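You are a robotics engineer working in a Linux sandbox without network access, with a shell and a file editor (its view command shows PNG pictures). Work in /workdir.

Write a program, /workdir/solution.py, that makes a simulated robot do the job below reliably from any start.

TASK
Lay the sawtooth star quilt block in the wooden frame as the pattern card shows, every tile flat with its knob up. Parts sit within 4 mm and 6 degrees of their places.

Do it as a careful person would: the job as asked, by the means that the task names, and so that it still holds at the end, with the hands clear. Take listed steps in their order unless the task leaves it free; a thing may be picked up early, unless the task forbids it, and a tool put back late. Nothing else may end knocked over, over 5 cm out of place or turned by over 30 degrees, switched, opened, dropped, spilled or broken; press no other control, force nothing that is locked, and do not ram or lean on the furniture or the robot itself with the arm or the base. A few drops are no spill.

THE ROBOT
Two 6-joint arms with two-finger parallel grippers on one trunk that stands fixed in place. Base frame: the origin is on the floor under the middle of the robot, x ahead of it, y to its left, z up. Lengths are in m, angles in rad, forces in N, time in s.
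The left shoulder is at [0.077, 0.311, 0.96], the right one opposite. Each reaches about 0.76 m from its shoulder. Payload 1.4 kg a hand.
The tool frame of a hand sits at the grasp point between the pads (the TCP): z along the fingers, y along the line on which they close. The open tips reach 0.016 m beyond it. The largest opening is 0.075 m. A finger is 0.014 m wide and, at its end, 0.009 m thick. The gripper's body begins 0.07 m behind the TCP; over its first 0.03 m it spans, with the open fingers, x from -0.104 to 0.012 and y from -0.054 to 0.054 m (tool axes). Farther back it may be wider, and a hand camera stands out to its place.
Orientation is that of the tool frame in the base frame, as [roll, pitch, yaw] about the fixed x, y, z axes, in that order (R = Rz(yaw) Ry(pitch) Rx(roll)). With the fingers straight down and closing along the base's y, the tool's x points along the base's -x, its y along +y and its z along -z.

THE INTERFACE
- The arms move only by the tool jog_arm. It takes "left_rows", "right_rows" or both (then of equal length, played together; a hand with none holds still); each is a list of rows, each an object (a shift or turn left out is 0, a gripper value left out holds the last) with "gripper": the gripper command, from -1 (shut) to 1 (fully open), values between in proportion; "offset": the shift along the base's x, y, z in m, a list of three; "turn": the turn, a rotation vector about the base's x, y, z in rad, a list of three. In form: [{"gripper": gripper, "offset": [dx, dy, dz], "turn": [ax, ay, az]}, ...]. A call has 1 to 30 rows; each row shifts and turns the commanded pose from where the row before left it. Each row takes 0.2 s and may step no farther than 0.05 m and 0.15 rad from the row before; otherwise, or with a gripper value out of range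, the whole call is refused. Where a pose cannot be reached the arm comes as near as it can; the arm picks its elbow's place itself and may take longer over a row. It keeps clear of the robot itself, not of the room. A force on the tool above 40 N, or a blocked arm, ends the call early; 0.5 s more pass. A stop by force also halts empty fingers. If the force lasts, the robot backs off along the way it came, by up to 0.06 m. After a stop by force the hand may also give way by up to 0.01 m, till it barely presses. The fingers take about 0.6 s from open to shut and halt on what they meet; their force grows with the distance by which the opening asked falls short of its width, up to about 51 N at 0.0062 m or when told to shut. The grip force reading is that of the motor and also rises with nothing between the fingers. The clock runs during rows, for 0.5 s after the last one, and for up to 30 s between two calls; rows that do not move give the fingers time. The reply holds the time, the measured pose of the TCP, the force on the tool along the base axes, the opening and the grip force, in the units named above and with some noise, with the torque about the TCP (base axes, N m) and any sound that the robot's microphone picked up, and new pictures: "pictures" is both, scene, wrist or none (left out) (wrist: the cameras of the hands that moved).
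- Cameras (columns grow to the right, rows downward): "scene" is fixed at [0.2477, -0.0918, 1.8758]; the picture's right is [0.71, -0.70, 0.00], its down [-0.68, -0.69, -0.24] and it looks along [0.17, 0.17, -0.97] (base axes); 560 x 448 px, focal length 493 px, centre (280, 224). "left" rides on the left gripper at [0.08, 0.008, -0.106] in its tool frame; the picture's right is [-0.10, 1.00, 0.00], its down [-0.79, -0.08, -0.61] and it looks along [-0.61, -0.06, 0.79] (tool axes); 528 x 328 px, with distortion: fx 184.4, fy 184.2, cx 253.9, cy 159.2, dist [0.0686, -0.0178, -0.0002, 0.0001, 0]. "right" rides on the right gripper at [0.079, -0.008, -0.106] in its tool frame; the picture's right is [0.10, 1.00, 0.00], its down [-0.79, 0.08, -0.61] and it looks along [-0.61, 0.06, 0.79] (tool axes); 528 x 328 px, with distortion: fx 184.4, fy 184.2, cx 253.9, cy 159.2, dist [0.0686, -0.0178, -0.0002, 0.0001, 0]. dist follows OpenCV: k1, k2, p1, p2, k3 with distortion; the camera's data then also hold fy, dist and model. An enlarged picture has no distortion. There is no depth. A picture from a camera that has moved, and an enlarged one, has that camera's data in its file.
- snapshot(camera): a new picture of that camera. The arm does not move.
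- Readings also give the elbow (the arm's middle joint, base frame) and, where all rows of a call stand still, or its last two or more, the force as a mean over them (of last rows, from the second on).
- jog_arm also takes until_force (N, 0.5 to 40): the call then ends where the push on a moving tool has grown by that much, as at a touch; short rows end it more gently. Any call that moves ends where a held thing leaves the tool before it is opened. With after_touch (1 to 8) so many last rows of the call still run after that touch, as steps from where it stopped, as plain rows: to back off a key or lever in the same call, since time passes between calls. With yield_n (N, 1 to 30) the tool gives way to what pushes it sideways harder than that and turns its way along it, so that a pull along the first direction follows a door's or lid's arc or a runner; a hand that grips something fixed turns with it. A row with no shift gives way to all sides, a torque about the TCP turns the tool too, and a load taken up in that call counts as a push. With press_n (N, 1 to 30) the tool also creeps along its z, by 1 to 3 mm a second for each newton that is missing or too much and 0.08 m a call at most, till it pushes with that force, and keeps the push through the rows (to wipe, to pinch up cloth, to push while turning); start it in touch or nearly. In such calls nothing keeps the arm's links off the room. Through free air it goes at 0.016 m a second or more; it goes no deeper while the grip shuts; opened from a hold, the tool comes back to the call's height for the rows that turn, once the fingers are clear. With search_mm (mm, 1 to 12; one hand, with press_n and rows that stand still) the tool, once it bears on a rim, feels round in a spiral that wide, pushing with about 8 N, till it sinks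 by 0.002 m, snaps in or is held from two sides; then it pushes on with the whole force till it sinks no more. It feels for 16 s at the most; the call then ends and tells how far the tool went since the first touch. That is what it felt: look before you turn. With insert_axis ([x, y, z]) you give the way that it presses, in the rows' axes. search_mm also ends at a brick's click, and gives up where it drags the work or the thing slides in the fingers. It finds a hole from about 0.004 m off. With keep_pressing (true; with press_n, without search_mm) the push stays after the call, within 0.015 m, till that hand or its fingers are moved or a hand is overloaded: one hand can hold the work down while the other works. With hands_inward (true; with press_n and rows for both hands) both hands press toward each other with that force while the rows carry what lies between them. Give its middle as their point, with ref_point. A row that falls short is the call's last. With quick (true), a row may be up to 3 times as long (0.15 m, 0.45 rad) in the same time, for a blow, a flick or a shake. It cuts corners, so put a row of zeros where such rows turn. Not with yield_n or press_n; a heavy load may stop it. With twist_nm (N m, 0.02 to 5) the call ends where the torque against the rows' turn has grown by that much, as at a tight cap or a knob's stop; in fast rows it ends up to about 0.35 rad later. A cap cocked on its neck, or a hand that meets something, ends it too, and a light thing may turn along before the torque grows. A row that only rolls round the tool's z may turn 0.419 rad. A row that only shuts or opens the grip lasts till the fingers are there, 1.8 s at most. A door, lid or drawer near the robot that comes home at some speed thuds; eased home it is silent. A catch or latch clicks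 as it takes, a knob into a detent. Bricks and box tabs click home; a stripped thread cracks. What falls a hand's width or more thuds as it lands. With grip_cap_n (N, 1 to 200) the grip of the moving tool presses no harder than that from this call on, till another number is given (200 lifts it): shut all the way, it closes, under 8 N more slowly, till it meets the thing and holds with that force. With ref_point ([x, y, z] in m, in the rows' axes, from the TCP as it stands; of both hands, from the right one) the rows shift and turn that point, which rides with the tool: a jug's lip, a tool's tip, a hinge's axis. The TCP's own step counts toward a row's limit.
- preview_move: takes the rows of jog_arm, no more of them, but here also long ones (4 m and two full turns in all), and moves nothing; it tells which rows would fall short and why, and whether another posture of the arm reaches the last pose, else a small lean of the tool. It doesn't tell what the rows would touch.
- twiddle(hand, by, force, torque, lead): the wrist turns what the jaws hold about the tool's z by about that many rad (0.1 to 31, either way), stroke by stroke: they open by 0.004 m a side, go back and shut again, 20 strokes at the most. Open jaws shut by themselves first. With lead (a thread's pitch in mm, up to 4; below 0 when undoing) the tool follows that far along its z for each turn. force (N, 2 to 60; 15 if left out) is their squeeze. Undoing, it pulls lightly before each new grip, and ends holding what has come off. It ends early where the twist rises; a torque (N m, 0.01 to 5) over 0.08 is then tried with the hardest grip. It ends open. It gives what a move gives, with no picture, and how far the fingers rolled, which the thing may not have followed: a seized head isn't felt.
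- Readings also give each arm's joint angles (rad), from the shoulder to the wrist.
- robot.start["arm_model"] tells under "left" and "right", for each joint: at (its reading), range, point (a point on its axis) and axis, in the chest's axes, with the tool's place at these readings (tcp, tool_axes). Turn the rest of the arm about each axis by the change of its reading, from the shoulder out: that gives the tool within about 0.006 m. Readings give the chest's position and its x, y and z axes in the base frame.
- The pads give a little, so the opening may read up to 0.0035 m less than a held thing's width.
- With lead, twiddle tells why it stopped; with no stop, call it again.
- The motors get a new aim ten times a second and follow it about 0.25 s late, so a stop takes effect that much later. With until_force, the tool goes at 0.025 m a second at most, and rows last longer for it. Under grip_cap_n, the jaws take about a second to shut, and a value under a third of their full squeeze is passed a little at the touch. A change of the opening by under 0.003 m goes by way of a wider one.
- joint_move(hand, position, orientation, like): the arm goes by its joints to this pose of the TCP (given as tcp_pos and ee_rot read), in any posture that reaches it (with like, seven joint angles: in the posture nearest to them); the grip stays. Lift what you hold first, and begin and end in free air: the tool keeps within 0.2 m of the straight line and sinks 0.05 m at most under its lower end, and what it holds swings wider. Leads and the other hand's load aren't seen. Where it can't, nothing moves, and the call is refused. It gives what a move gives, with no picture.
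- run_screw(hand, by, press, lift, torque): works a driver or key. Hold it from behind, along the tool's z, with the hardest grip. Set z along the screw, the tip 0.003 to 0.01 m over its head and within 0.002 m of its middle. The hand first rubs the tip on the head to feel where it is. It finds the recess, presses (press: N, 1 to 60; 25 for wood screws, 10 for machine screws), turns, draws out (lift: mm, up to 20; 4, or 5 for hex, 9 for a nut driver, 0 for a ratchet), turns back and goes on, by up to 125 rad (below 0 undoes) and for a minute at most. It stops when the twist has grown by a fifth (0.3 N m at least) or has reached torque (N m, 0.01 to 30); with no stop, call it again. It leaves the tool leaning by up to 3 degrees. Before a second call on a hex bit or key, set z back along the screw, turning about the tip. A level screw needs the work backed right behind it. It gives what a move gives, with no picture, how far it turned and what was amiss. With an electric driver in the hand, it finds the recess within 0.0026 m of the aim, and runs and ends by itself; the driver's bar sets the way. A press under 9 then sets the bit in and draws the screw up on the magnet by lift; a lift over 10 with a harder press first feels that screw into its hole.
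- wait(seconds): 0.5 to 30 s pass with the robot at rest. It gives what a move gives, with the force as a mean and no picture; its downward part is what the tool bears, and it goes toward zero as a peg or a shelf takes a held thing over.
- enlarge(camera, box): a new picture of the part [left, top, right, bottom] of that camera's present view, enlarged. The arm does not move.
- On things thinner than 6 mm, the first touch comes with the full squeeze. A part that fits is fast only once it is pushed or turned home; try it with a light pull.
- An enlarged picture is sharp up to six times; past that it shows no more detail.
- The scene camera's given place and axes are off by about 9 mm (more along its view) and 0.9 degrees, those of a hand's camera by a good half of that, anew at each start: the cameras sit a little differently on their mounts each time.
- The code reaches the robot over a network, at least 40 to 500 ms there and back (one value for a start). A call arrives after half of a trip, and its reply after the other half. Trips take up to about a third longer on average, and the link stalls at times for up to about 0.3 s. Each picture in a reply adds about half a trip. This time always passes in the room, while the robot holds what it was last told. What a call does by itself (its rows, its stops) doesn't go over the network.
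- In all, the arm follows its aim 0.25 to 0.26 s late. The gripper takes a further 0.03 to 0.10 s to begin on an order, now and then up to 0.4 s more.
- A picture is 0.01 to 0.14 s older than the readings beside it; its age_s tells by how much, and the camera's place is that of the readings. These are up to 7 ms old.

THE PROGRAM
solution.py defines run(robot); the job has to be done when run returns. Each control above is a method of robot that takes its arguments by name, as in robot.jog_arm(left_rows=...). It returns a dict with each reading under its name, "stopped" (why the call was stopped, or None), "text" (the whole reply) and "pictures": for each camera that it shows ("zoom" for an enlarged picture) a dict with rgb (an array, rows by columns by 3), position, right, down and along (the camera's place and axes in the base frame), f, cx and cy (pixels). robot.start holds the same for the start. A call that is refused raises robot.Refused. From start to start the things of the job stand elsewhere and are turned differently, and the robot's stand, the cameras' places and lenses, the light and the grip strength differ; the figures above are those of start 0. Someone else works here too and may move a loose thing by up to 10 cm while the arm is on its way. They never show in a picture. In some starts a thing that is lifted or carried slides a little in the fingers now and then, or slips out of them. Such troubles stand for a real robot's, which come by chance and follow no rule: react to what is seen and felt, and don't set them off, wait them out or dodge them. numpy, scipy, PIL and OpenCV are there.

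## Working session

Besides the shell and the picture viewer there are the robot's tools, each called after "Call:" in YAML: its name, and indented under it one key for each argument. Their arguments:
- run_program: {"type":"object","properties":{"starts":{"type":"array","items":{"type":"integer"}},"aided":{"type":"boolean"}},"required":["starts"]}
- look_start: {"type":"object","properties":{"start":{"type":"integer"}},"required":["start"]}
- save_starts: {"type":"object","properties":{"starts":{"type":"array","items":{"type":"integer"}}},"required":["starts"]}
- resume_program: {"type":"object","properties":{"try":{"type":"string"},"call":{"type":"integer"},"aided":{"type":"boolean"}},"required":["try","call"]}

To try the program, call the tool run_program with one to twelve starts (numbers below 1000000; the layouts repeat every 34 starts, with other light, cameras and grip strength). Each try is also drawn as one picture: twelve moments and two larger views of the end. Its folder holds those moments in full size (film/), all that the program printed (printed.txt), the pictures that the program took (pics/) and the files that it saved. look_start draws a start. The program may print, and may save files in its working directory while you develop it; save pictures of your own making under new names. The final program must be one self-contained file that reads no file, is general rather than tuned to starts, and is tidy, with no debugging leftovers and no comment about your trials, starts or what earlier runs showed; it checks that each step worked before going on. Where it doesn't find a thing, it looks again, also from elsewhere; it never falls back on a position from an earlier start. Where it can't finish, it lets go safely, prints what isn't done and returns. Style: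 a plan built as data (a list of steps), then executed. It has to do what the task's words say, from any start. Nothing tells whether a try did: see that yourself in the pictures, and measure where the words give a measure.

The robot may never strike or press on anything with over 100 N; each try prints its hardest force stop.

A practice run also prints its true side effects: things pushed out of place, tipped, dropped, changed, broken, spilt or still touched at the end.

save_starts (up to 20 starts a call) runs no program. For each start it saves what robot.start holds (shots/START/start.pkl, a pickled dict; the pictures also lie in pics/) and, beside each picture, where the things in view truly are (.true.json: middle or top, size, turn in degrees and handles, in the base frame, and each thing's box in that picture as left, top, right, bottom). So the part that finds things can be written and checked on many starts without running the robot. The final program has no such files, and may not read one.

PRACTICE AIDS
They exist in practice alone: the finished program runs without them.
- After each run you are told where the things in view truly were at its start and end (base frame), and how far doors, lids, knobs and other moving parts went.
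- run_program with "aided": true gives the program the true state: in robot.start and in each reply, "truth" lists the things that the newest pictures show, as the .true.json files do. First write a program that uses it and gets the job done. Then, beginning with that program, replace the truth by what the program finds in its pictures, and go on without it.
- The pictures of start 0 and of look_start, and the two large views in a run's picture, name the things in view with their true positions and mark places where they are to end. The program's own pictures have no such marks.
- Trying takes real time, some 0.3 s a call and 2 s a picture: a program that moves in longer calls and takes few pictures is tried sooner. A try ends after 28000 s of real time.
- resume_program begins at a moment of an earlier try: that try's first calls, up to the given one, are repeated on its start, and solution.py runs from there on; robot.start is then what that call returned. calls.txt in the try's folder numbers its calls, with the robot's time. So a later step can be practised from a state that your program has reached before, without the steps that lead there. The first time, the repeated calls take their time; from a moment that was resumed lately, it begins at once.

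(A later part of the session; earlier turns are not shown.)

```bash
cd /workdir && ls && wc -l src/*.py final.py && cat runs/029_start55/dbg.txt | cut -c1-220 | head -60
```

```text
L.py
P19.pkl
R.py
__pycache__
ana1.py
ana2.py
ana3.py
bodymap.npz
build.py
cal.pkl
chk.py
debug.py
dev.py
e1.py
e2.py
e3.py
e4.py
e5.py
e6.py
e8a.py
e9.txt
exp.txt
exp_hand.txt
fallback_026.py
ff_009_start0.pkl
ff_009_start3.pkl
ff_009_start5.pkl
ff_009_start7.pkl
ff_009_start9.pkl
ffits.pkl
final.py
geo1.py
geo2.py
ins.py
judge.pkl
kin.npy
kin0.py
mont.py
o1.txt
o2.txt
p1.py
p2.py
p3.py
pics
plan_sim.py
plot.py
quilt.py
rim.npy
runs
seg.py
sh.py
shots
solution.py
src
src_ctx10a
src_ctx11a
src_ctx3
src_ctx4
src_ctx5
src_ctx7
src_ctx8
src_ctx9
start0
sub.py
t1.py
t10.py
t11.py
t12.py
t13.py
t14.py
t15.py
t16.py
t17.py
t18.py
t2.py
t20.py
t21.py
t22.py
t23.py
t24.py
t25.py
t26.py
t27.py
t28.py
t29.py
t3.py
t30.py
t31.py
t32.py
t33.py
t34.py
t35.py
t36.py
t37.py
t38.py
t39.py
t3b.py
t4.py
t40.py
t41.py
t42.py
t43.py
t44.py
t45.py
t46.py
t47.py
t48.py
t49.py
t5.py
t50.py
t51.py
t52.py
t53.py
t54.py
t55.py
t56.py
t57.py
t58.py
t59.py
t6.py
t60.py
t61.py
t62.py
t63.py
t64.py
t65.py
t66.py
t67.py
t68.py
t69.py
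t7.py
t70.py
t71.py
t72.py
t73.py
t74.py
t75.py
t76.py
t77.py
t78.py
t79.py
t8.py
t80.pkl
t80.py
t81.py
t82.py
t9.py
tfits.pkl
tips.pkl
truth.py
v
    81 src/a_geometry.py
   220 src/b_things.py
   330 src/c_vision.py
   419 src/d_arm.py
   194 src/e_routes.py
   730 src/f_job.py
     2 src/g_dev.py
  1934 final.py
  3910 total
  14.0 v0 fingers left 0.343 [ 4.38 -1.54 -8.44]
  17.5 v1 fingers left 0.296 [ 0.11 -4.51 -1.5 ]
  21.7 v2 fingers left 0.787 [ 10.09   2.62 -18.98]
  25.2 v3 fingers left 0.380 [-3.06  9.56  3.62]
  28.9 v4 fingers left 0.389 [ 2.13 -2.83 -3.24]
  28.9 v4 TROUBLE the left camera does not make out its fingers
  32.4 v5 fingers left 0.352 [ 2.79 -2.65 -5.7 ]
  35.8 v6 fingers left 0.454 [  7.86   3.8  -15.13]
  40.1 v7 fingers left 0.796 [ 10.09   2.62 -18.99]
  43.6 v8 fingers left 0.324 [-2.97  9.47  2.98]
  47.3 v9 fingers left 0.370 [ 1.89 -3.27 -4.38]
  47.3 v9 TROUBLE the left camera does not make out its fingers
  50.5 v10 fingers left 0.352 [-0.72  8.3  -0.23]
  54.0 v11 fingers left 0.324 [-10.06  13.2   15.19]
  58.2 v12 fingers left 0.796 [ 10.1    2.62 -19.  ]
  61.7 v13 fingers left 0.398 [ 1.4   7.18 -4.32]
  65.3 v14 fingers left 0.370 [-4.28 10.12  5.02]
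  65.3 v14 TROUBLE the left camera does not make out its fingers
```

```bash
cd /workdir && cat src/d_arm.py
```

```text
# ---------------------------------------------------------------- the arms

# Joints, from the trunk out: swing, shoulder, elbow, wrist pitch, wrist yaw, wrist roll.
ROOTS = {"left": np.array([0.06, 0.3, 0.96]), "right": np.array([0.06, -0.3, 0.96])}
OUTWARD = {"left": 1, "right": -1}
SHOULDER_OUT, UPPER_ARM, FOREARM, WRIST, STRAIGHT = 0.02, 0.264, 0.2522, 0.074, 0.2402
WRIST_TO_TCP = np.array([0.044, 0.0, 0.1663])
LEAST_BEND = 0.1
LOWER = np.array([-2.3, -1.3, STRAIGHT + LEAST_BEND, -1.46, -1.4, -1.96])
UPPER = np.array([2.3, 1.98, 2.85, 1.46, 1.4, 1.96])
SWING, SHOULDER, ELBOW, PITCH = range(4)
WELL_BENT, STRETCHED = 1.3, 1.0    # the straighter the elbow, the less finely it can be set

# A joint at rest sticks until its aim is farther off than its friction band. A brief pulse
# of the aim past a threshold moves it by a share of the excess; the first two need two rows.
BAND = np.array([0.007, 0.029, 0.017, 0.021, 0.017, 0.016])
BAND_MIDDLE = np.array([0, -0.003, -0.004, 0, 0, 0])
PULSE_THRESHOLD = np.array([0.009, 0.038, 0.028, 0.029, 0.026, 0.024])
PULSE_SHARE = np.array([0.8, 1.1, 0.5, 0.4, 0.35, 0.5])
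PULSE_SCATTER = np.array([0.0015, 0.0025, 0.003, 0.0012, 0.0015, 0.0015])
PULSE_LONG = np.array([1, 1, 0, 0, 0, 0])
PULSE_LIMIT = 0.026
PLAY = np.array([0.003, 0, 0, 0, 0, 0])     # how far each link lags behind its motor, either way

# The hand, in the tool frame. A finger: (z, x of its far edge, thickness), from the tip back.
FINGER = [(0.016, -0.0061, 0.0027), (-0.01, -0.0254, 0.0074), (-0.07, -0.07, 0.031)]
FINGER_NEAR = 0.0061
PALM = prism(np.array([[-0.104, -0.054], [0.012, -0.054], [0.012, 0.054], [-0.104, 0.054]]), -0.1, -0.07)
CAMERA = np.array([[x, y, z] for x, z in ((0.095, -0.094), (0.108, -0.111)) for y in (-0.03, 0, 0.03)])
WIDEST = 0.075


def hand_pose(place, heading, lean):
    """The fingers point down and, by lean, toward heading; the camera is behind them."""
    return flat_pose(place, heading) @ make_pose((0, np.pi - lean, 0))


def forward(side, joints):
    swing, upper, elbow, pitch, yaw, roll = joints
    angles = np.array([upper, upper + elbow - STRAIGHT, upper + elbow + pitch])
    links = np.array([UPPER_ARM, FOREARM, WRIST])
    wrist = (SHOULDER_OUT + links @ np.sin(angles), 0, links @ np.cos(angles))
    return (flat_pose(ROOTS[side], swing) @ make_pose((0, angles[2], 0), wrist) @ make_pose((-yaw, 0, 0))
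            @ make_pose((0, 0, roll)) @ make_pose(shift=WRIST_TO_TCP))


def inverse(side, hands):
    """The joints for one or many poses; out of reach, the elbow is bent the wrong way."""
    axes = hands[..., :3, :3]
    x, y, z = np.moveaxis(hands[..., :3, 3] - axes @ WRIST_TO_TCP - ROOTS[side], -1, 0)
    swing = np.arctan2(y, x)
    cos, sin = np.cos(swing)[..., None], np.sin(swing)[..., None]
    ahead, left = cos * axes[..., 0, :] + sin * axes[..., 1, :], cos * axes[..., 1, :] - sin * axes[..., 0, :]
    down = np.arctan2(ahead[..., 2], axes[..., 2, 2]) % (2 * np.pi)
    out, z = np.hypot(x, y) - SHOULDER_OUT - WRIST * np.sin(down), z - WRIST * np.cos(down)
    stretch = (out ** 2 + z ** 2 - UPPER_ARM ** 2 - FOREARM ** 2) / (2 * UPPER_ARM * FOREARM)
    bend = np.arccos(np.clip(stretch, -1, 1)) - np.maximum(stretch - 1, 0)
    upper = np.arctan2(out, z) - np.arctan2(FOREARM * np.sin(bend), UPPER_ARM + FOREARM * np.cos(bend))
    return np.stack([swing, upper, bend + STRAIGHT, down - upper - bend - STRAIGHT,
                     np.arcsin(np.clip(left[..., 2], -1, 1)), np.arctan2(left[..., 0], left[..., 1])], -1)


def reach_to(place):
    """The level distance of a place from the nearer arm's root."""
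    return min(norm((place - root)[:2]) for root in ROOTS.values())


def within_limits(joints, leeway):
    return np.clip(joints, LOWER - leeway, UPPER + leeway)


def gravity_levers(joints):
    """Roughly how the arm's weight bears on each joint."""
    upper, elbow, pitch = np.moveaxis(joints[..., 1:4], -1, 0)
    hand = 0.15 * np.sin(upper + elbow + pitch)
    fore = hand + 0.38 * np.sin(upper + elbow - STRAIGHT)
    return np.stack([0 * hand, fore + 0.53 * np.sin(upper), fore, hand, 0 * hand, 0 * hand], -1)


def finger_bodies(width):
    """Convex pieces of both fingers, in the tool frame."""
    slices = [[(x, width / 2 + y, z) for x in (far, FINGER_NEAR) for y in (0, thick)] for z, far, thick in FINGER]
    return [np.array(slices[i] + slices[i + 1]) * [1, sign, 1] for i in (0, 1) for sign in (1, -1)]


def off_stand(hands):
    """How far hands stay out of the space that the robot's own stand takes."""
    axes, places = np.swapaxes(hands[..., :3, :3], -1, -2), hands[..., None, :3, 3]
    camera, palm = CAMERA @ axes + places, PALM @ axes + places
    return np.minimum(np.maximum(camera[..., 0] - 0.162, camera[..., 2] - 0.862).min(-1),
                      palm[..., 0].min(-1) - 0.175)


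def finger_edges(width):
    """The outline of the open fingers as their own camera sees it."""
    (tip, far, thick), (back, back_far, back_thick) = FINGER[:2]
    corners = np.array([(back_far, 0, back), (far, 0, tip), (FINGER_NEAR, 0, tip), (FINGER_NEAR, thick, tip),
                        (FINGER_NEAR, back_thick, back)]) + [0, width / 2, 0]
    inward = np.array([(0, 1, 0), (0, 1, 0), (0, 0, -1), (0, -1, 0)])
    return np.vstack([edge(corners[i] * mirror, corners[i + 1] * mirror, inward[i] * mirror, number, COLOUR_ENDS)
                      for mirror in ([1, 1, 1], [1, -1, 1]) for i, number in enumerate((20, 10, 4, 20))])


class Calibration:
    """A Kalman filter over the small errors of both arms and over the frame's pose."""

    ARM_SPREAD = np.r_[0.004, 0.004, 0.004, 0.045, 0.025, 0.04, 0, 0.005, 0.017, 0.045, 0, 0,
                       np.repeat([0.004, 0.0005, 0.009, 0.003], 3)]
    PARTS = {"left": slice(0, 24), "right": slice(24, 48)}
    NOISE = np.repeat([0.003, 0.001], 3)

    def __init__(self):
        self.state = np.r_[np.zeros(48), 0.45, 0.0, 0.75, 0.0]
        self.covariance = np.diag(np.r_[self.ARM_SPREAD, self.ARM_SPREAD, 0.3, 0.3, 0.02, 1.0] ** 2)

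    def errors(self, side, state=None):
        """An arm's joint offsets, its sag, and the misplacement of its tool and of its root.

        The fingertips' place is read truer than their direction, so the root's place makes up for the wrist's pitch."""
        own = (self.state if state is None else state)[self.PARTS[side]]
        shift = own[21:] + (0.29 * own[PITCH], 0, 0)
        root = make_pose(own[18:21], ROOTS[side] + shift) @ make_pose(shift=-ROOTS[side])
        return own[:6], own[6:12], make_pose(own[12:15], own[15:18]), root

    def hand(self, side, joints, state=None):
        """Where the hand truly is when the joints read so."""
        offsets, sag, tool, root = self.errors(side, state)
        return root @ forward(side, joints + offsets + sag * gravity_levers(joints)) @ tool

    def joints(self, side, hands):
        offsets, sag, tool, root = self.errors(side)
        joints = inverse(side, inv(root) @ hands @ inv(tool)) - offsets
        return joints - sag * gravity_levers(joints)

    def idle_bend(self, side, joints):
        """The bend that the elbow reads when it is truly straight, as it makes up for the wrist's pitch."""
        lever = np.sin(joints[..., PITCH] + joints[..., ELBOW] / 2 + 0.15)
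        return np.sqrt(np.maximum(3.6 * self.errors(side)[0][PITCH] * lever, 0))

    def frame(self, state=None):
        *place, yaw = (self.state if state is None else state)[48:]
        return flat_pose(place, yaw)

    def learn(self, side, joints, view, fit):
        """Take in one sight of the frame."""
        seen = inv(view.hand) @ fit.pose

        def miss(state):
            return difference(self.hand(side, joints, state) @ seen, self.frame(state))

        error = miss(self.state)
        slopes = np.array([miss(self.state + step) - error for step in np.eye(52) * 1e-6]).T / 1e-6
        noise = np.diag(self.NOISE ** 2) + 4 * inv(fit.information)
        wander = [0.001, 0.001, 0, 0.006]
        spread = slopes @ self.covariance @ slopes.T + noise
        if error @ np.linalg.solve(spread, error) > 30:
            wander = [0.1, 0.1, 0, 0.5]
        self.covariance[48:, 48:] += np.diag(np.square(wander))
        gain = self.covariance @ slopes.T @ inv(slopes @ self.covariance @ slopes.T + noise)
        self.state = self.state - gain @ error
        self.covariance = self.covariance - gain @ slopes @ self.covariance


class Link:
    """The robot, with its newest readings."""

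    def __init__(self, robot):
        self.robot, self.readings = robot, robot.start

    def call(self, control, **arguments):
        try:
            reply = getattr(self.robot, control)(**arguments)
        except self.robot.Refused as refusal:
            raise Trouble(f"{control} was refused: {refusal}") from None
        if "left_tcp_pos" in reply:
            self.readings = reply
        return reply


def camera_pose(picture):
    axes = np.array([picture["right"], picture["down"], picture["along"]]).T
    return make_pose(Rotation.from_matrix(axes).as_rotvec(), picture["position"])


class Arm:
    """One arm: moves that allow for its joints' friction, its gripper and its camera."""

    def __init__(self, link, side, calibration):
        self.link, self.side, self.calibration = link, side, calibration
        picture = link.readings["pictures"][side]
        self.mount = inv(self.read_pose()) @ camera_pose(picture)
        self.lens, self.picture_size = picture, picture["rgb"].shape[1::-1]
        self.motors = self.joints = inverse(side, self.read_pose())
        self.aim, self.aim_sure = self.motors, False        # the commanded joints
        self.thresholds = np.array([PULSE_THRESHOLD] * 2)
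        self.tile = self.grip = None    # the held tile and its pose in the tool frame

    def read_pose(self):
        turn = Rotation.from_euler("xyz", self.link.readings[f"{self.side}_ee_rot"])
        return make_pose(turn.as_rotvec(), self.link.readings[f"{self.side}_tcp_pos"])

    def call(self, control, **arguments):
        """Use one of the robot's controls, and note where the motors and the links then stand."""
        reply = self.link.call(control, **arguments)
        self.motors = inverse(self.side, self.read_pose())
        self.joints = np.clip(self.joints, self.motors - PLAY, self.motors + PLAY)
        return reply

    @property
    def hand(self):
        return self.calibration.hand(self.side, self.joints)

    @property
    def width(self):
        return self.link.readings[f"{self.side}_gripper_width"]

    @property
    def gripping(self):
        """Whether the fingers stand as on a knob or on a tile's faces."""
        return 0.004 < self.width < 0.016

    @property
    def pinching(self):
        """Whether a tile is held by its faces."""
        return self.tile is not None and abs(self.grip[1, 2]) > 0.7

    def joints_for(self, hand):
        """The joints for a pose; toward one that is out of reach, the arm stretches as far as it may."""
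        joints = self.calibration.joints(self.side, hand)
        straightest = STRAIGHT + np.hypot(LEAST_BEND, self.calibration.idle_bend(self.side, joints))
        lacking = np.maximum(straightest - joints[..., ELBOW], 0)
        return within_limits(joints + lacking[..., None] * [0, -0.49, 1, -0.51, 0, 0], 0.03)

    def jacobian(self, point):
        """How a pose that rides with the tool moves with each joint."""
        joints, here = self.joints, self.hand @ point
        return np.array([difference(self.calibration.hand(self.side, joints + step) @ point, here)
                         for step in np.eye(6) * 1e-5]).T / 1e-5

    def take_command(self):
        """Give the arm an absolute aim where it stands; rows only count from the last aim, and so drift."""
        aim = within_limits(self.motors + BAND_MIDDLE, 0.09)
        pose = forward(self.side, aim)
        with suppress(Trouble):
            self.call("joint_move", hand=self.side, position=pose[:3, 3].tolist(),
                      orientation=Rotation.from_matrix(pose[:3, :3]).as_euler("xyz").tolist(),
                      like=list(self.link.readings[f"{self.side}_joint angles"]))
            self.aim, self.aim_sure = aim, True
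        record("commands", side=self.side, aim=aim, moved=self.motors + BAND_MIDDLE - aim, ok=self.aim is aim)  #D

    def rows_to(self, aim):
        """The fewest rows that take the commanded joints evenly to aim."""
        for parts in count(1):
            poses = [forward(self.side, joints) for joints in np.linspace(self.aim, aim, parts + 1)]
            steps = list(map(difference, poses[1:], poses))
            if all(norm(step[:3]) < 0.148 and norm(step[3:]) < 0.049 for step in steps):
                self.aim = aim
                return [{"turn": step[:3].tolist(), "offset": step[3:].tolist()} for step in steps]

    def send(self, aims, width=None):
        """Play joint aims, a row each. Tells why the arm stopped or fell short, if it did."""
        if not self.aim_sure:
            self.take_command()
        rows = [row for aim in aims for row in self.rows_to(within_limits(aim, 0.09))]
        if width is not None:
            rows[0]["gripper"] = 2 * width / WIDEST - 1
        for first in range(0, len(rows), 30):
            reply = self.call("jog_arm", **{f"{self.side}_rows": rows[first:first + 30]})
            mishap = reply["stopped"] or ("out of reach" if "out of reach" in reply["text"] else None)
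            if mishap:
                dbg("STOP", self.side, mishap[:200], [l[:250] for l in reply["text"].splitlines() if "out of reach" in l], self.joints)  #D
                self.aim, self.aim_sure = self.motors, False
                return mishap
        return None

    def set_width(self, width):
        self.send([self.motors + BAND_MIDDLE] * 3, width)

    def follow(self, path, width=None, pace=1.0):
        """Move through a finely spaced joint path, each aim led by the joint's friction."""
        poses = [forward(self.side, joints) for joints in path]
        steps = np.array(list(map(difference, poses[1:], poses)))
        lengths = np.maximum(norm(steps[:, :3], axis=1) / 0.11, norm(steps[:, 3:], axis=1) / 0.036) / pace
        lengths = np.r_[0, np.cumsum(lengths + 1e-9)]
        speeds = np.array([0.5] + [1] * int(np.ceil(max(lengths[-1] - 1.35, 0))) + [0.6, 0.25])
        marks = np.cumsum(speeds) / speeds.sum() * lengths[-1]
        rows = np.array([np.interp(marks, lengths, joint) for joint in path.T]).T
        leads = (BAND + PLAY) * np.clip(np.diff(rows, axis=0, prepend=path[:1]) / 0.0003, -1, 1)
        aims = rows + BAND_MIDDLE + leads
        stopped = self.send([*aims, aims[-1]], width)
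        record("moves", side=self.side, start=path[0], goal=path[-1], lead=leads[-1], aim=aims[-1], q=self.joints, stopped=stopped, last=rows[-1] - rows[-2])  #D
        if stopped and norm(difference(self.read_pose(), poses[-1])[3:]) > 0.02:
            raise Trouble(f"the {self.side} arm was stopped: {stopped}")

    def straight(self, start, end):
        """The joint path on which the hand goes straight between two poses."""
        step = difference(end, start)
        return self.joints_for(np.array([nudged(start, step * share) for share in np.linspace(0, 1, 9)]))

    def slide(self, hand, width=None):
        """A short, slow, straight move."""
        path = self.straight(self.hand, hand)
        self.follow(np.vstack([self.joints, path[1:]]), width, 0.5)

    def lowest(self, hand):
        bodies = [*finger_bodies(self.width)[:2], PALM, CAMERA]
        if self.tile:
            bodies.append(apply(self.grip, tile_body(self.tile.kind)))
        return apply(hand, np.vstack(bodies))[:, 2].min()

    def travel(self, hand, clearance, width=None):
        """Go up to where all of the hand is above clearance, across, and down to a pose."""
        def above(pose):
            return raised(pose, max(clearance - self.lowest(pose), 0))

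        up, down = self.straight(self.hand, above(self.hand)), self.straight(above(hand), hand)
        across = np.linspace(up[-1], down[0], 40)
        for joints in across[1:-1]:
            for _ in range(3):
                passing = self.calibration.hand(self.side, joints)
                joints[SHOULDER] -= max(clearance - self.lowest(passing), 0) / 0.45
                joints[[ELBOW, PITCH]] += np.array([-1, 1]) * max(0.008 - off_stand(passing), 0) / 0.2
        self.follow(np.vstack([self.joints, up[1:], across, down]), width)
        self.take_command()

    def pulse(self, step, free=True):
        """Turn the joints by a few milliradians each; in free air, learn their thresholds from it."""
        step = step / max(1, abs(step).max() / PULSE_LIMIT)
        step = step + (step != 0) * (np.sign(step) * PLAY + self.joints - self.motors)
        start, which = self.motors, ((step > 0).astype(int), np.arange(6))
        swing = np.sign(step) * self.thresholds[which] + step / PULSE_SHARE
        middle = start + BAND_MIDDLE
        self.send([middle, middle + swing * PULSE_LONG, middle + swing, middle])
        if free and start[ELBOW] > STRETCHED:
            short = (step - (self.motors - start)) * np.sign(step) / PULSE_SHARE
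            self.thresholds[which] += np.clip(0.5 * short, -0.004, 0.004)
            self.thresholds = np.clip(self.thresholds, 0.4 * PULSE_THRESHOLD, PULSE_THRESHOLD + 0.025)
        record("pulses", side=self.side, start=start, step=step, swing=swing, got=self.motors - start, free=free)  #D

    def heave(self, height):
        """Raise or lower the hand a little by the shoulder alone, whose arc is true whatever the friction."""
        self.pulse(np.eye(6)[SHOULDER] * height / self.jacobian(np.eye(4))[5, SHOULDER], free=False)

    def trim(self, point, goal, weights, pulses=4, free=True):
        """Pulse a pose that rides with the tool toward goal, till its weighted error is under 1.

        Each pulse uses the set of joints that promises the least error, their scatter included."""
        for _ in range(pulses):
            error = weights @ difference(goal, self.hand @ point)
            if norm(error) < 1:
                break
            slopes = weights @ self.jacobian(point)
            options = []
            for used in np.ndindex(*[2] * 6):
                part = slopes * used
                step = np.linalg.solve(part.T @ part + np.eye(6) / 0.04 ** 2, part.T @ error)
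                cost = norm(error - part @ step) ** 2 + norm(part * PULSE_SCATTER) ** 2 + norm(step / 0.04) ** 2
                options.append((cost, step))
            step = min(options, key=lambda option: option[0])[1]
            if not step.any():
                break
            self.pulse(step, free)

    def look(self, toward=None, span=None):
        """A picture: the whole, or a part span pixels wide about a place in the tool frame."""
        size = np.array(self.picture_size)
        box = [0, 0, *size.tolist()]
        if toward is not None:
            local = apply(inv(self.mount), toward)
            middle = local[:2] / max(local[2], 0.01) * self.lens["f"] + [self.lens["cx"], self.lens["cy"]]
            part = size * np.clip(span / size[0], 1 / 6, 1)
            corner = np.clip(middle - part / 2, 0, size - part)
            box = np.r_[corner, corner + part].astype(int).tolist()
        picture = self.call("enlarge", camera=self.side, box=box)["pictures"]["zoom"]
        hand = self.hand
        view = View(picture, hand @ self.mount, hand)
        view.hidden = view.covering([apply(hand, body) for body in [*finger_bodies(self.width), PALM]])
        record("views", side=self.side, q=self.joints, width=self.width, picture=picture, camera=view.camera, hand=hand, grip=self.grip, frame=self.calibration.frame(), time=self.link.readings["time_s"])  #D
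        return view

    def look_at(self, place, size):
        """A picture of about this size around a place."""
        toward = apply(inv(self.hand), place)
        return self.look(toward, size * self.lens["f"] / apply(inv(self.mount), toward)[2])

    def sight_held(self, view):
        """The fit of the held tile in the tool frame, taken to lie in the plane that it had."""
        fit = fit_flat(view, self.tile.colour, view.hand @ self.grip, 0.003)
        fit.pose = inv(view.hand) @ fit.pose
        dbg("held", fit.support, fit.samples, 1000 * difference(fit.pose, self.grip), self.width)  #D
        return fit

    def check_grip(self, view=None):
        """Make sure that the tile is still held and, with a picture, that it has not slid.

        The picture also refines what it tells whatever the tile's distance: its yaw and its place sideways."""
        if not self.gripping:
            raise Trouble(f"the {self.tile.colour} tile has left the fingers")
        fit = view and self.sight_held(view)
        if fit and fit.support > 0.3:
            slip = difference(fit.pose, self.grip)
            if norm(slip[:3]) > 0.06 or norm(slip[3:]) > 0.0011:
                self.grip = fit.pose
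                raise Trouble(f"the {self.tile.colour} tile has slid in the fingers")
            self.grip = nudged(self.grip, slip * [0.5, 0.5, 0.5, 0, 0.5, 0])

    def find_fingers(self):
        """Correct the camera's place on the hand by where it sees the open fingers."""
        view = self.look((0, 0, 0.005), 200)
        edges = finger_edges(self.width)
        slack = np.repeat([0.004, 0.02], 3)
        fit = fit_from_afar(view, view.hand, lambda eye: edges, "white", 0.016, slack, 0 * view.hidden)
        dbg("fingers", self.side, fit.support, 1000 * (inv(view.hand) @ fit.pose)[:3, 3])  #D
        if fit.support < 0.8:
            return False
        self.mount[:3, 3] -= (inv(view.hand) @ fit.pose)[:3, 3]
        return True
```

```bash
cd /workdir && cat src/c_vision.py
```

```text
# ---------------------------------------------------------------- pictures

def colour_measure(rgb, name):
    """How much each pixel is of a tile colour (0 to 1), or how white, or pale: white and not brown."""
    if name == "white":
        return rgb.min(-1) / 100
    if name == "pale":
        return rgb.min(-1) / 100 - np.clip(rgb @ [16, -32, 16] / (rgb.sum(-1) + 30), 0, 0.7)
    r, g, b = np.moveaxis(rgb / (rgb.max(-1, keepdims=True) + 12), -1, 0)
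    if name == "blue":
        excess = (np.minimum(b - r, 2 * (b - g)) - 0.22) / 0.24
    elif name == "green":
        excess = (np.minimum(g - r, g - b) - 0.14) / 0.16
    elif name == "red":
        excess = (r - g - abs(g - b) - 0.35) / 0.24
    else:
        excess = (g - b - np.maximum(r - g, 2 * (g - r)) - 0.29) / 0.24
    return np.clip(excess + 0.5, 0, 1)


class View:
    """An undistorted picture, its camera's pose and the parts of it that are hidden."""

    def __init__(self, picture, camera, hand=None):
        self.rgb = cv2.GaussianBlur(picture["rgb"].astype(np.float32), (0, 0), 0.7)
        self.f = picture["f"]
        self.centre = np.array([picture["cx"], picture["cy"]]) - 0.5
        self.camera, self.hand = camera, hand
        self.hidden = np.zeros(self.rgb.shape[:2], np.uint8)
        self.measures = {}

    def measure(self, name):
        if name not in self.measures:
            self.measures[name] = colour_measure(self.rgb, name).astype(np.float32)
        return self.measures[name]

    def local(self, points):
        return (np.asarray(points) - self.camera[:3, 3]) @ self.camera[:3, :3]

    def eye(self, pose):
        """The camera's place in the axes of a pose."""
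        return apply(inv(pose), self.camera[:3, 3])

    def project(self, points):
        local = self.local(points)
        return local[..., :2] / np.maximum(local[..., 2:], 0.01) * self.f + self.centre

    def on_level(self, pixel, height):
        """Where a pixel's ray meets the level plane at this height."""
        ray = self.camera[:3, :3] @ np.r_[(pixel - self.centre) / self.f, 1]
        return self.camera[:3, 3] + ray * (height - self.camera[2, 3]) / min(ray[2], -1e-3)

    def sample(self, image, pixels, outside=0):
        return cv2.remap(image, pixels.astype(np.float32), None, cv2.INTER_LINEAR,
                         borderValue=[outside] * 3)

    def sees(self, pixels):
        """Which pixels of a two-dimensional array are in the picture and not hidden."""
        return self.sample(self.hidden, pixels, 255) == 0

    def covering(self, bodies):
        """The hidden parts together with these convex bodies."""
        hidden = self.hidden.copy()
        for body in bodies:
            fill(hidden, self.project(body), 255, 2)
        return hidden


def fill(image, pixels, value, margin=0):
    """Paint the convex hull of the pixels."""
    hull = cv2.convexHull(np.round(np.clip(pixels, -9000, 9000) * 16).astype(np.int32))
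    cv2.fillConvexPoly(image, hull, value, shift=4)
    if margin:
        cv2.polylines(image, [hull], True, value, 2 * margin, shift=4)


def across_edges(view, pose, edges):
    """The pixels of an edge model's samples and their outward normals in the picture."""
    pixels = view.project(apply(pose, edges[:, :3]))
    tangents = view.project(apply(pose, edges[:, :3] + 1e-3 * edges[:, 3:6])) - pixels
    outward = view.project(apply(pose, edges[:, :3] + 1e-3 * edges[:, 6:9])) - pixels
    normals = tangents[:, ::-1] * [1, -1] / (norm(tangents, axis=1)[:, None] + 1e-12)
    return pixels, normals * np.where((normals * outward).sum(1) < 0, -1, 1)[:, None]


def find_edges(view, pose, edges, reach, colour, hidden, fine):
    """Search across each sample of an edge model for the kind of edge that its mark names.

    A fine search ends on the steepest step of the picture itself, which no threshold shifts.
    Gives the visible samples, their normals, the pixels found and which were found."""
    pixels, normals = across_edges(view, pose, edges)
    offsets = np.arange(-reach - 1.5, reach + 1.6, 0.5)
    lines = pixels[:, None] + normals[:, None] * offsets[:, None]
    clear = view.sample(hidden, lines, 255) == 0
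    visible = clear[:, len(offsets) // 2]
    rgb, measure = view.sample(view.rgb, lines), view.sample(view.measure(colour), lines)
    steps = norm(rgb[:, :-4] - rgb[:, 4:], axis=2) / 60
    vivid = (2 * rgb.max(2) - rgb.min(2)) / 90
    fading, fall = vivid[:, :-4] - vivid[:, 4:], measure[:, :-4] - measure[:, 4:]
    rows, marks = np.arange(len(edges)), edges[:, 9].astype(int)
    signs = np.stack([steps, steps, fading, fall, fall])[marks, rows] * (clear[:, :-4] & clear[:, 4:])
    sharp = np.where(marks[:, None] == FADES, signs, steps) if fine else signs
    before, peak, after = sharp[:, :-2], sharp[:, 1:-1], sharp[:, 2:]
    offsets, signs = offsets[3:-3], signs[:, 1:-1]
    peaks = (peak >= before) & (peak > after) & (signs > np.maximum(0.3 * signs.max(1, keepdims=True), 0.12))
    strengths = signs * (1 - 0.4 * (offsets / reach) ** 2)
    scores = peaks * np.where(marks[:, None] == FACE_ENDS, reach + 1 - offsets, strengths)
    best = scores.argmax(1)
    shifts = 0.25 * (before - after) / np.minimum(before - 2 * peak + after, -1e-6)
    found = scores[rows, best] > 0
    targets = pixels + normals * (found * (offsets[best] + shifts[rows, best]))[:, None]
    return edges[visible, :3], normals[visible], targets[visible], found[visible]


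@dataclass
class Fit:
    pose: np.ndarray
    support: float          # the share of the visible edge samples that the picture bears out
    samples: int
    information: np.ndarray


def fit_model(view, pose, edges_from, colour, reach, slack, hidden=None):
    """Fit an edge model's pose, coarse to fine. slack: how far it may be off, by axis."""
    hidden = view.hidden if hidden is None else hidden
    guess, stiffness = pose, np.diag(1 / np.square(slack))
    stages = [(reach * share, False) for share in (1, 0.7, 0.5, 0.3, 0.15) if reach * share > 3.5]
    for reach, fine in stages + [(3.5, False), (3.5, True), (2.5, True), (1.5, True), (1.5, True)]:
        reach = round(reach * 2) / 2
        edges = edges_from(view.eye(pose))
        edges = edges[edges[:, 9] <= COLOUR_ENDS if fine else edges[:, 9] >= COLOUR_ENDS]
        points, normals, targets, found = find_edges(view, pose, edges, reach, colour, hidden, fine)
        if found.sum() < 12:
            return Fit(pose, 0.0, 0, stiffness)
        scale = reach / 4
        for _ in range(4):
            world = apply(pose, points)
            local = view.local(world)
            errors = ((view.project(world) - targets) * normals).sum(1)
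            slopes = np.c_[normals, -(normals * local[:, :2]).sum(1) / local[:, 2]]
            slopes = slopes * view.f / local[:, 2:] @ view.camera[:3, :3].T
            jacobian = np.c_[np.cross(world - pose[:3, 3], slopes), slopes]
            weights = found / (scale ** 2 + errors ** 2) / 4
            information = jacobian.T * weights @ jacobian
            pull = jacobian.T @ (weights * errors) + stiffness @ difference(pose, guess)
            pose = nudged(pose, -np.linalg.solve(information + stiffness, pull))
    return Fit(pose, float(np.mean(found & (abs(errors) < 0.8))), len(points), information)


def slack_of(tilt, yaw, level, height):
    return np.array([tilt, tilt, yaw, level, level, height])


def fit_from_afar(view, guess, edges_from, colour, error, slack, hidden):
    """Fit a model from a guess that is off by about error, trying several starts."""
    reach = error * view.f / norm(view.local(guess[:3, 3]))
    edges = edges_from(view.eye(guess))
    edges = edges[edges[:, 9] >= COLOUR_ENDS]
    pixels, outward = across_edges(view, guess, edges)
    spread = np.linspace(-reach, reach, 25)
    shifts = np.stack(np.meshgrid(spread, spread), -1).reshape(-1, 1, 2)
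    soft = cv2.GaussianBlur(view.measure(colour), (0, 0), max(reach / 14, 1))
    falls = view.sample(soft, pixels + shifts - 3 * outward) - view.sample(soft, pixels + shifts + 3 * outward)
    scores = (falls * (view.sample(hidden, pixels + shifts, 255) == 0)).sum(1)
    shift = view.camera[:3, :2] @ shifts[scores.argmax(), 0] * view.local(guess[:3, 3])[2] / view.f
    shifted = nudged(guess, np.r_[0, 0, 0, shift])
    fits = [fit_model(view, start, edges_from, colour, max(reach * share, 4), slack, hidden)
            for start, share in ((shifted, 0.2), (shifted, 0.5), (guess, 0.3))]
    return max(fits, key=lambda fit: fit.support * fit.samples)


def fit_frame(view, guess, error, bodies=()):
    """The frame's pose; the bodies hide parts of it."""
    slack = slack_of(3 * error, 0.1, 2 * error, 2 * error)
    return fit_from_afar(view, guess, frame_edges, "pale", error, slack, view.covering(bodies))


def spot_frame(view, height):
    """A rough pose of the frame, by the best match of its sunflower plate seen from above."""
    cell = 0.002
    template = np.zeros((240, 240), np.float32)
    fill(template, ring(4)[:, :2] @ [[1, 1], [-1, 1]] * PLATE_HALF / cell * 4 + 119.5, 1.0)
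    cv2.circle(template, (120, 120), int(0.033 / cell * 4), 0.0, -1)
    xs, ys = np.arange(0.1, 0.9, cell), np.arange(-0.6, 0.6, cell)
    grid = np.stack([*np.meshgrid(xs, ys), np.full((len(ys), len(xs)), height + FRAME_TOP)], -1)
    pixels = view.project(grid)
    above = np.where(view.sees(pixels), view.sample(view.measure("white"), pixels), 0.9)
    best = (-np.inf, None)
    for yaw in np.arange(-45, 45, 7.5):
        turned = cv2.warpAffine(template, cv2.getRotationMatrix2D((119.5, 119.5), -yaw, 1), (240, 240))
        turned = cv2.resize(turned, (60, 60), interpolation=cv2.INTER_AREA)
        scores = cv2.matchTemplate(above.astype(np.float32), turned, cv2.TM_CCOEFF_NORMED)
        _, score, _, (i, j) = cv2.minMaxLoc(scores)
        if score > best[0]:
            best = (score, flat_pose((xs[i] + 29.5 * cell, ys[j] + 29.5 * cell, height), np.radians(yaw)))
    return best[1]


def tile_mask(view, body, pose, shape, origin=0, zoom=1):
    """A tile's picture: 1 on its body, -1 on its knob, 0 elsewhere."""
    mask = np.zeros(shape, np.float32)
    parts = [(body, 1), (knob_body(), -1)]
    for part, value in parts if view.eye(pose)[2] > TILE_THICK else parts[::-1]:
        fill(mask, (view.project(apply(pose, part)) - origin) * zoom, value)
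    return mask


def fit_tile(view, colour, guess, error, slack, hidden=None, sunk=False):
    """A tile's pose. Its support also counts the colour on it and the lack of it on its knob."""
    kind = KIND_OF[colour]
    reach = error * view.f / norm(view.local(guess[:3, 3]))
    fit = fit_model(view, guess, lambda eye: tile_edges(kind, eye, sunk), colour, reach, slack, hidden)
    if fit.samples:
        top_serves = sunk or view.eye(fit.pose)[2] > 2 * KNOB_TOP
        mask = tile_mask(view, prism(OUTLINES[kind], top_serves * TILE_THICK, TILE_THICK), fit.pose, view.hidden.shape)
        mask[(view.hidden if hidden is None else hidden) > 0] = 0
        coloured = view.measure(colour) > 0.5
        fit.support *= coloured[mask > 0].sum() / max((mask > 0).sum(), 1)
        fit.support *= 1 - coloured[mask < 0].sum() / max((mask < 0).sum(), 1)
    return fit


def fit_flat(view, colour, guess, error, hidden=None, sunk=False):
    """The pose of a tile that lies in the same plane as the guess.

    A tile's own size tells its distance poorly, so the fit is slid along the line of sight into that plane."""
    fit = fit_tile(view, colour, guess, error, slack_of(1e-4, 0.1, 0.005, 0.005), hidden, sunk)
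    top = apply(inv(guess) @ fit.pose, UP * TILE_THICK)
    sight = top - view.eye(guess)
    fit.pose[:3, 3] += guess[:3, :3] @ sight * (TILE_THICK - top[2]) / sight[2]
    return fit


def fit_loose(view, colour, guesses, error, slack, sunk):
    """The best fit of a loose tile. One that fits poorly may lie close behind a step, and so look sunk."""
    def best(top_only):
        fits = [fit_tile(view, colour, guess, error, slack, sunk=top_only) for guess in guesses]
        return max(fits, key=lambda fit: fit.support)

    if tipped(guesses[0]):
        return best(False)
    fit = best(sunk)
    if sunk or fit.support > 0.7:
        return fit
    top = best(True)
    top.support -= 0.1
    return top if top.support > fit.support else fit


def spot_tile(view, colour, place, within, sunk):
    """The best fit of a tile of this colour that lies near place: with its knob up or, failing that, tipped over."""
    kind = KIND_OF[colour]
    depth, middle = view.local(place)[2], view.project(place)
    zoom = depth / view.f / 0.0016
    half, extra = 36, int(within / 0.0016)
    size = 2 * (half + extra) + 1
    pixels = (np.stack(np.meshgrid(*[np.arange(size)] * 2), -1) - half - extra) / zoom + middle
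    patch = (2 * view.sample(view.measure(colour), pixels) - 1) * view.sees(pixels)

    def best(poses):
        guesses = []
        for pose in poses:
            mask = tile_mask(view, tile_body(kind), pose, (2 * half + 1,) * 2, middle - half / zoom, zoom)
            mask -= 0.5 * (cv2.dilate(abs(mask), np.ones((5, 5))) - abs(mask))
            _, score, _, corner = cv2.minMaxLoc(cv2.matchTemplate(patch, mask, cv2.TM_CCORR))
            shift = view.camera[:3, :2] @ (np.array(corner) - extra) * 0.0016
            guesses.append((score / norm(mask) * (0.95 if tilt_of(pose) > 0.1 else 1),
                            nudged(pose, np.r_[0, 0, 0, shift])))
        guesses.sort(key=lambda guess: -guess[0])
        fit = fit_loose(view, colour, [pose for _, pose in guesses[:10]], 0.006, slack_of(0.4, 0.5, 0.03, 0.025), sunk)
        fit.support -= 0.18 * tipped(fit.pose)
        return fit

    turned = [flat_pose(place, yaw) for yaw in np.arange(6 if kind == "square" else 24) * np.pi / 12]
    tilted = [nudged(pose, np.r_[tilt, 0, 0, 0]) for tilt in ring(6) * 0.42 for pose in turned]
    upright = best(turned + [pose for pose in tilted if view.eye(pose)[2] > 2 * KNOB_TOP])
    if upright.support > 0.7:
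        return upright
    fallen = best([pose @ rest for pose in turned for rest in tipped_poses(kind)])
    return fallen if fallen.support > upright.support else upright


def colour_patches(view, colour, height, hidden):
    """Where patches of a colour and of about a tile's size lie, taken to be at this height."""
    mask = ((view.measure(colour) > 0.5) & (hidden == 0)).astype(np.uint8)
    mask = cv2.morphologyEx(mask, cv2.MORPH_OPEN, np.ones((2, 2), np.uint8))
    _, _, stats, middles = cv2.connectedComponentsWithStats(mask)
    places = []
    for pixels, middle in zip(stats[1:, cv2.CC_STAT_AREA], middles[1:]):
        place = view.on_level(middle, height)
        if 0.00016 < pixels * (view.local(place)[2] / view.f) ** 2 < 0.008:
            places.append(place)
    return places


def many_coloured(view):
    """The outlines of the patches in which at least three of the tiles' colours meet."""
    masks = np.array([view.measure(colour) > 0.5 for colour in KIND_OF])
    joined = cv2.morphologyEx(masks.any(0).astype(np.uint8), cv2.MORPH_CLOSE, np.ones((5, 5), np.uint8))
    outlines = []
    for contour in cv2.findContours(joined, cv2.RETR_EXTERNAL, cv2.CHAIN_APPROX_NONE)[0]:
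        inside = cv2.drawContours(np.zeros_like(joined), [contour], 0, 1, -1) > 0
        if inside.sum() > 250 and (masks[:, inside].mean(1) > 0.05).sum() >= 3:
            outlines.append(cv2.convexHull(contour)[:, 0].astype(np.float32))
    return sorted(outlines, key=cv2.contourArea, reverse=True)


def read_block(view, outline, slots):
    """The card's pose (x up, z out of its face) and the colour it shows in each slot, or None."""
    corners = cv2.approxPolyDP(outline, 0.03 * cv2.arcLength(outline, True), True)[:, 0]
    if len(corners) != 4:
        return None
    corners = corners[::-1] if cv2.contourArea(corners, True) > 0 else corners
    block = np.c_[square_outline(CARD_BLOCK / 2), np.zeros(4)]
    lens = np.array([[view.f, 0, view.centre[0]], [0, view.f, view.centre[1]], [0, 0, 1]])
    _, turn, shift = cv2.solvePnP(block, corners.astype(float), lens, None, flags=cv2.SOLVEPNP_SQPNP)
    card = view.camera @ make_pose(turn, shift[:, 0])
    card = max((card @ flat_pose((0, 0, 0), quarter * np.pi / 2) for quarter in range(4)), key=lambda pose: pose[2, 0])
    colours = []
    for slot in slots:
        spots = (slot.pose[:3, 3] + ring(12) * 0.0095) * [1, 1, 0] * CARD_BLOCK / (2 * FRAME_INNER)
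        pixels = view.project(apply(card, spots))[None]
        shares = {colour: view.sample(view.measure(colour), pixels).mean()
                  for colour in KIND_OF if KIND_OF[colour] == slot.kind}
        colours.append(max(shares, key=shares.get))
        if shares[colours[-1]] < 0.5:
            return None
    return (card, colours) if all(colours.count(colour) == 4 for colour in KIND_OF) else None
```

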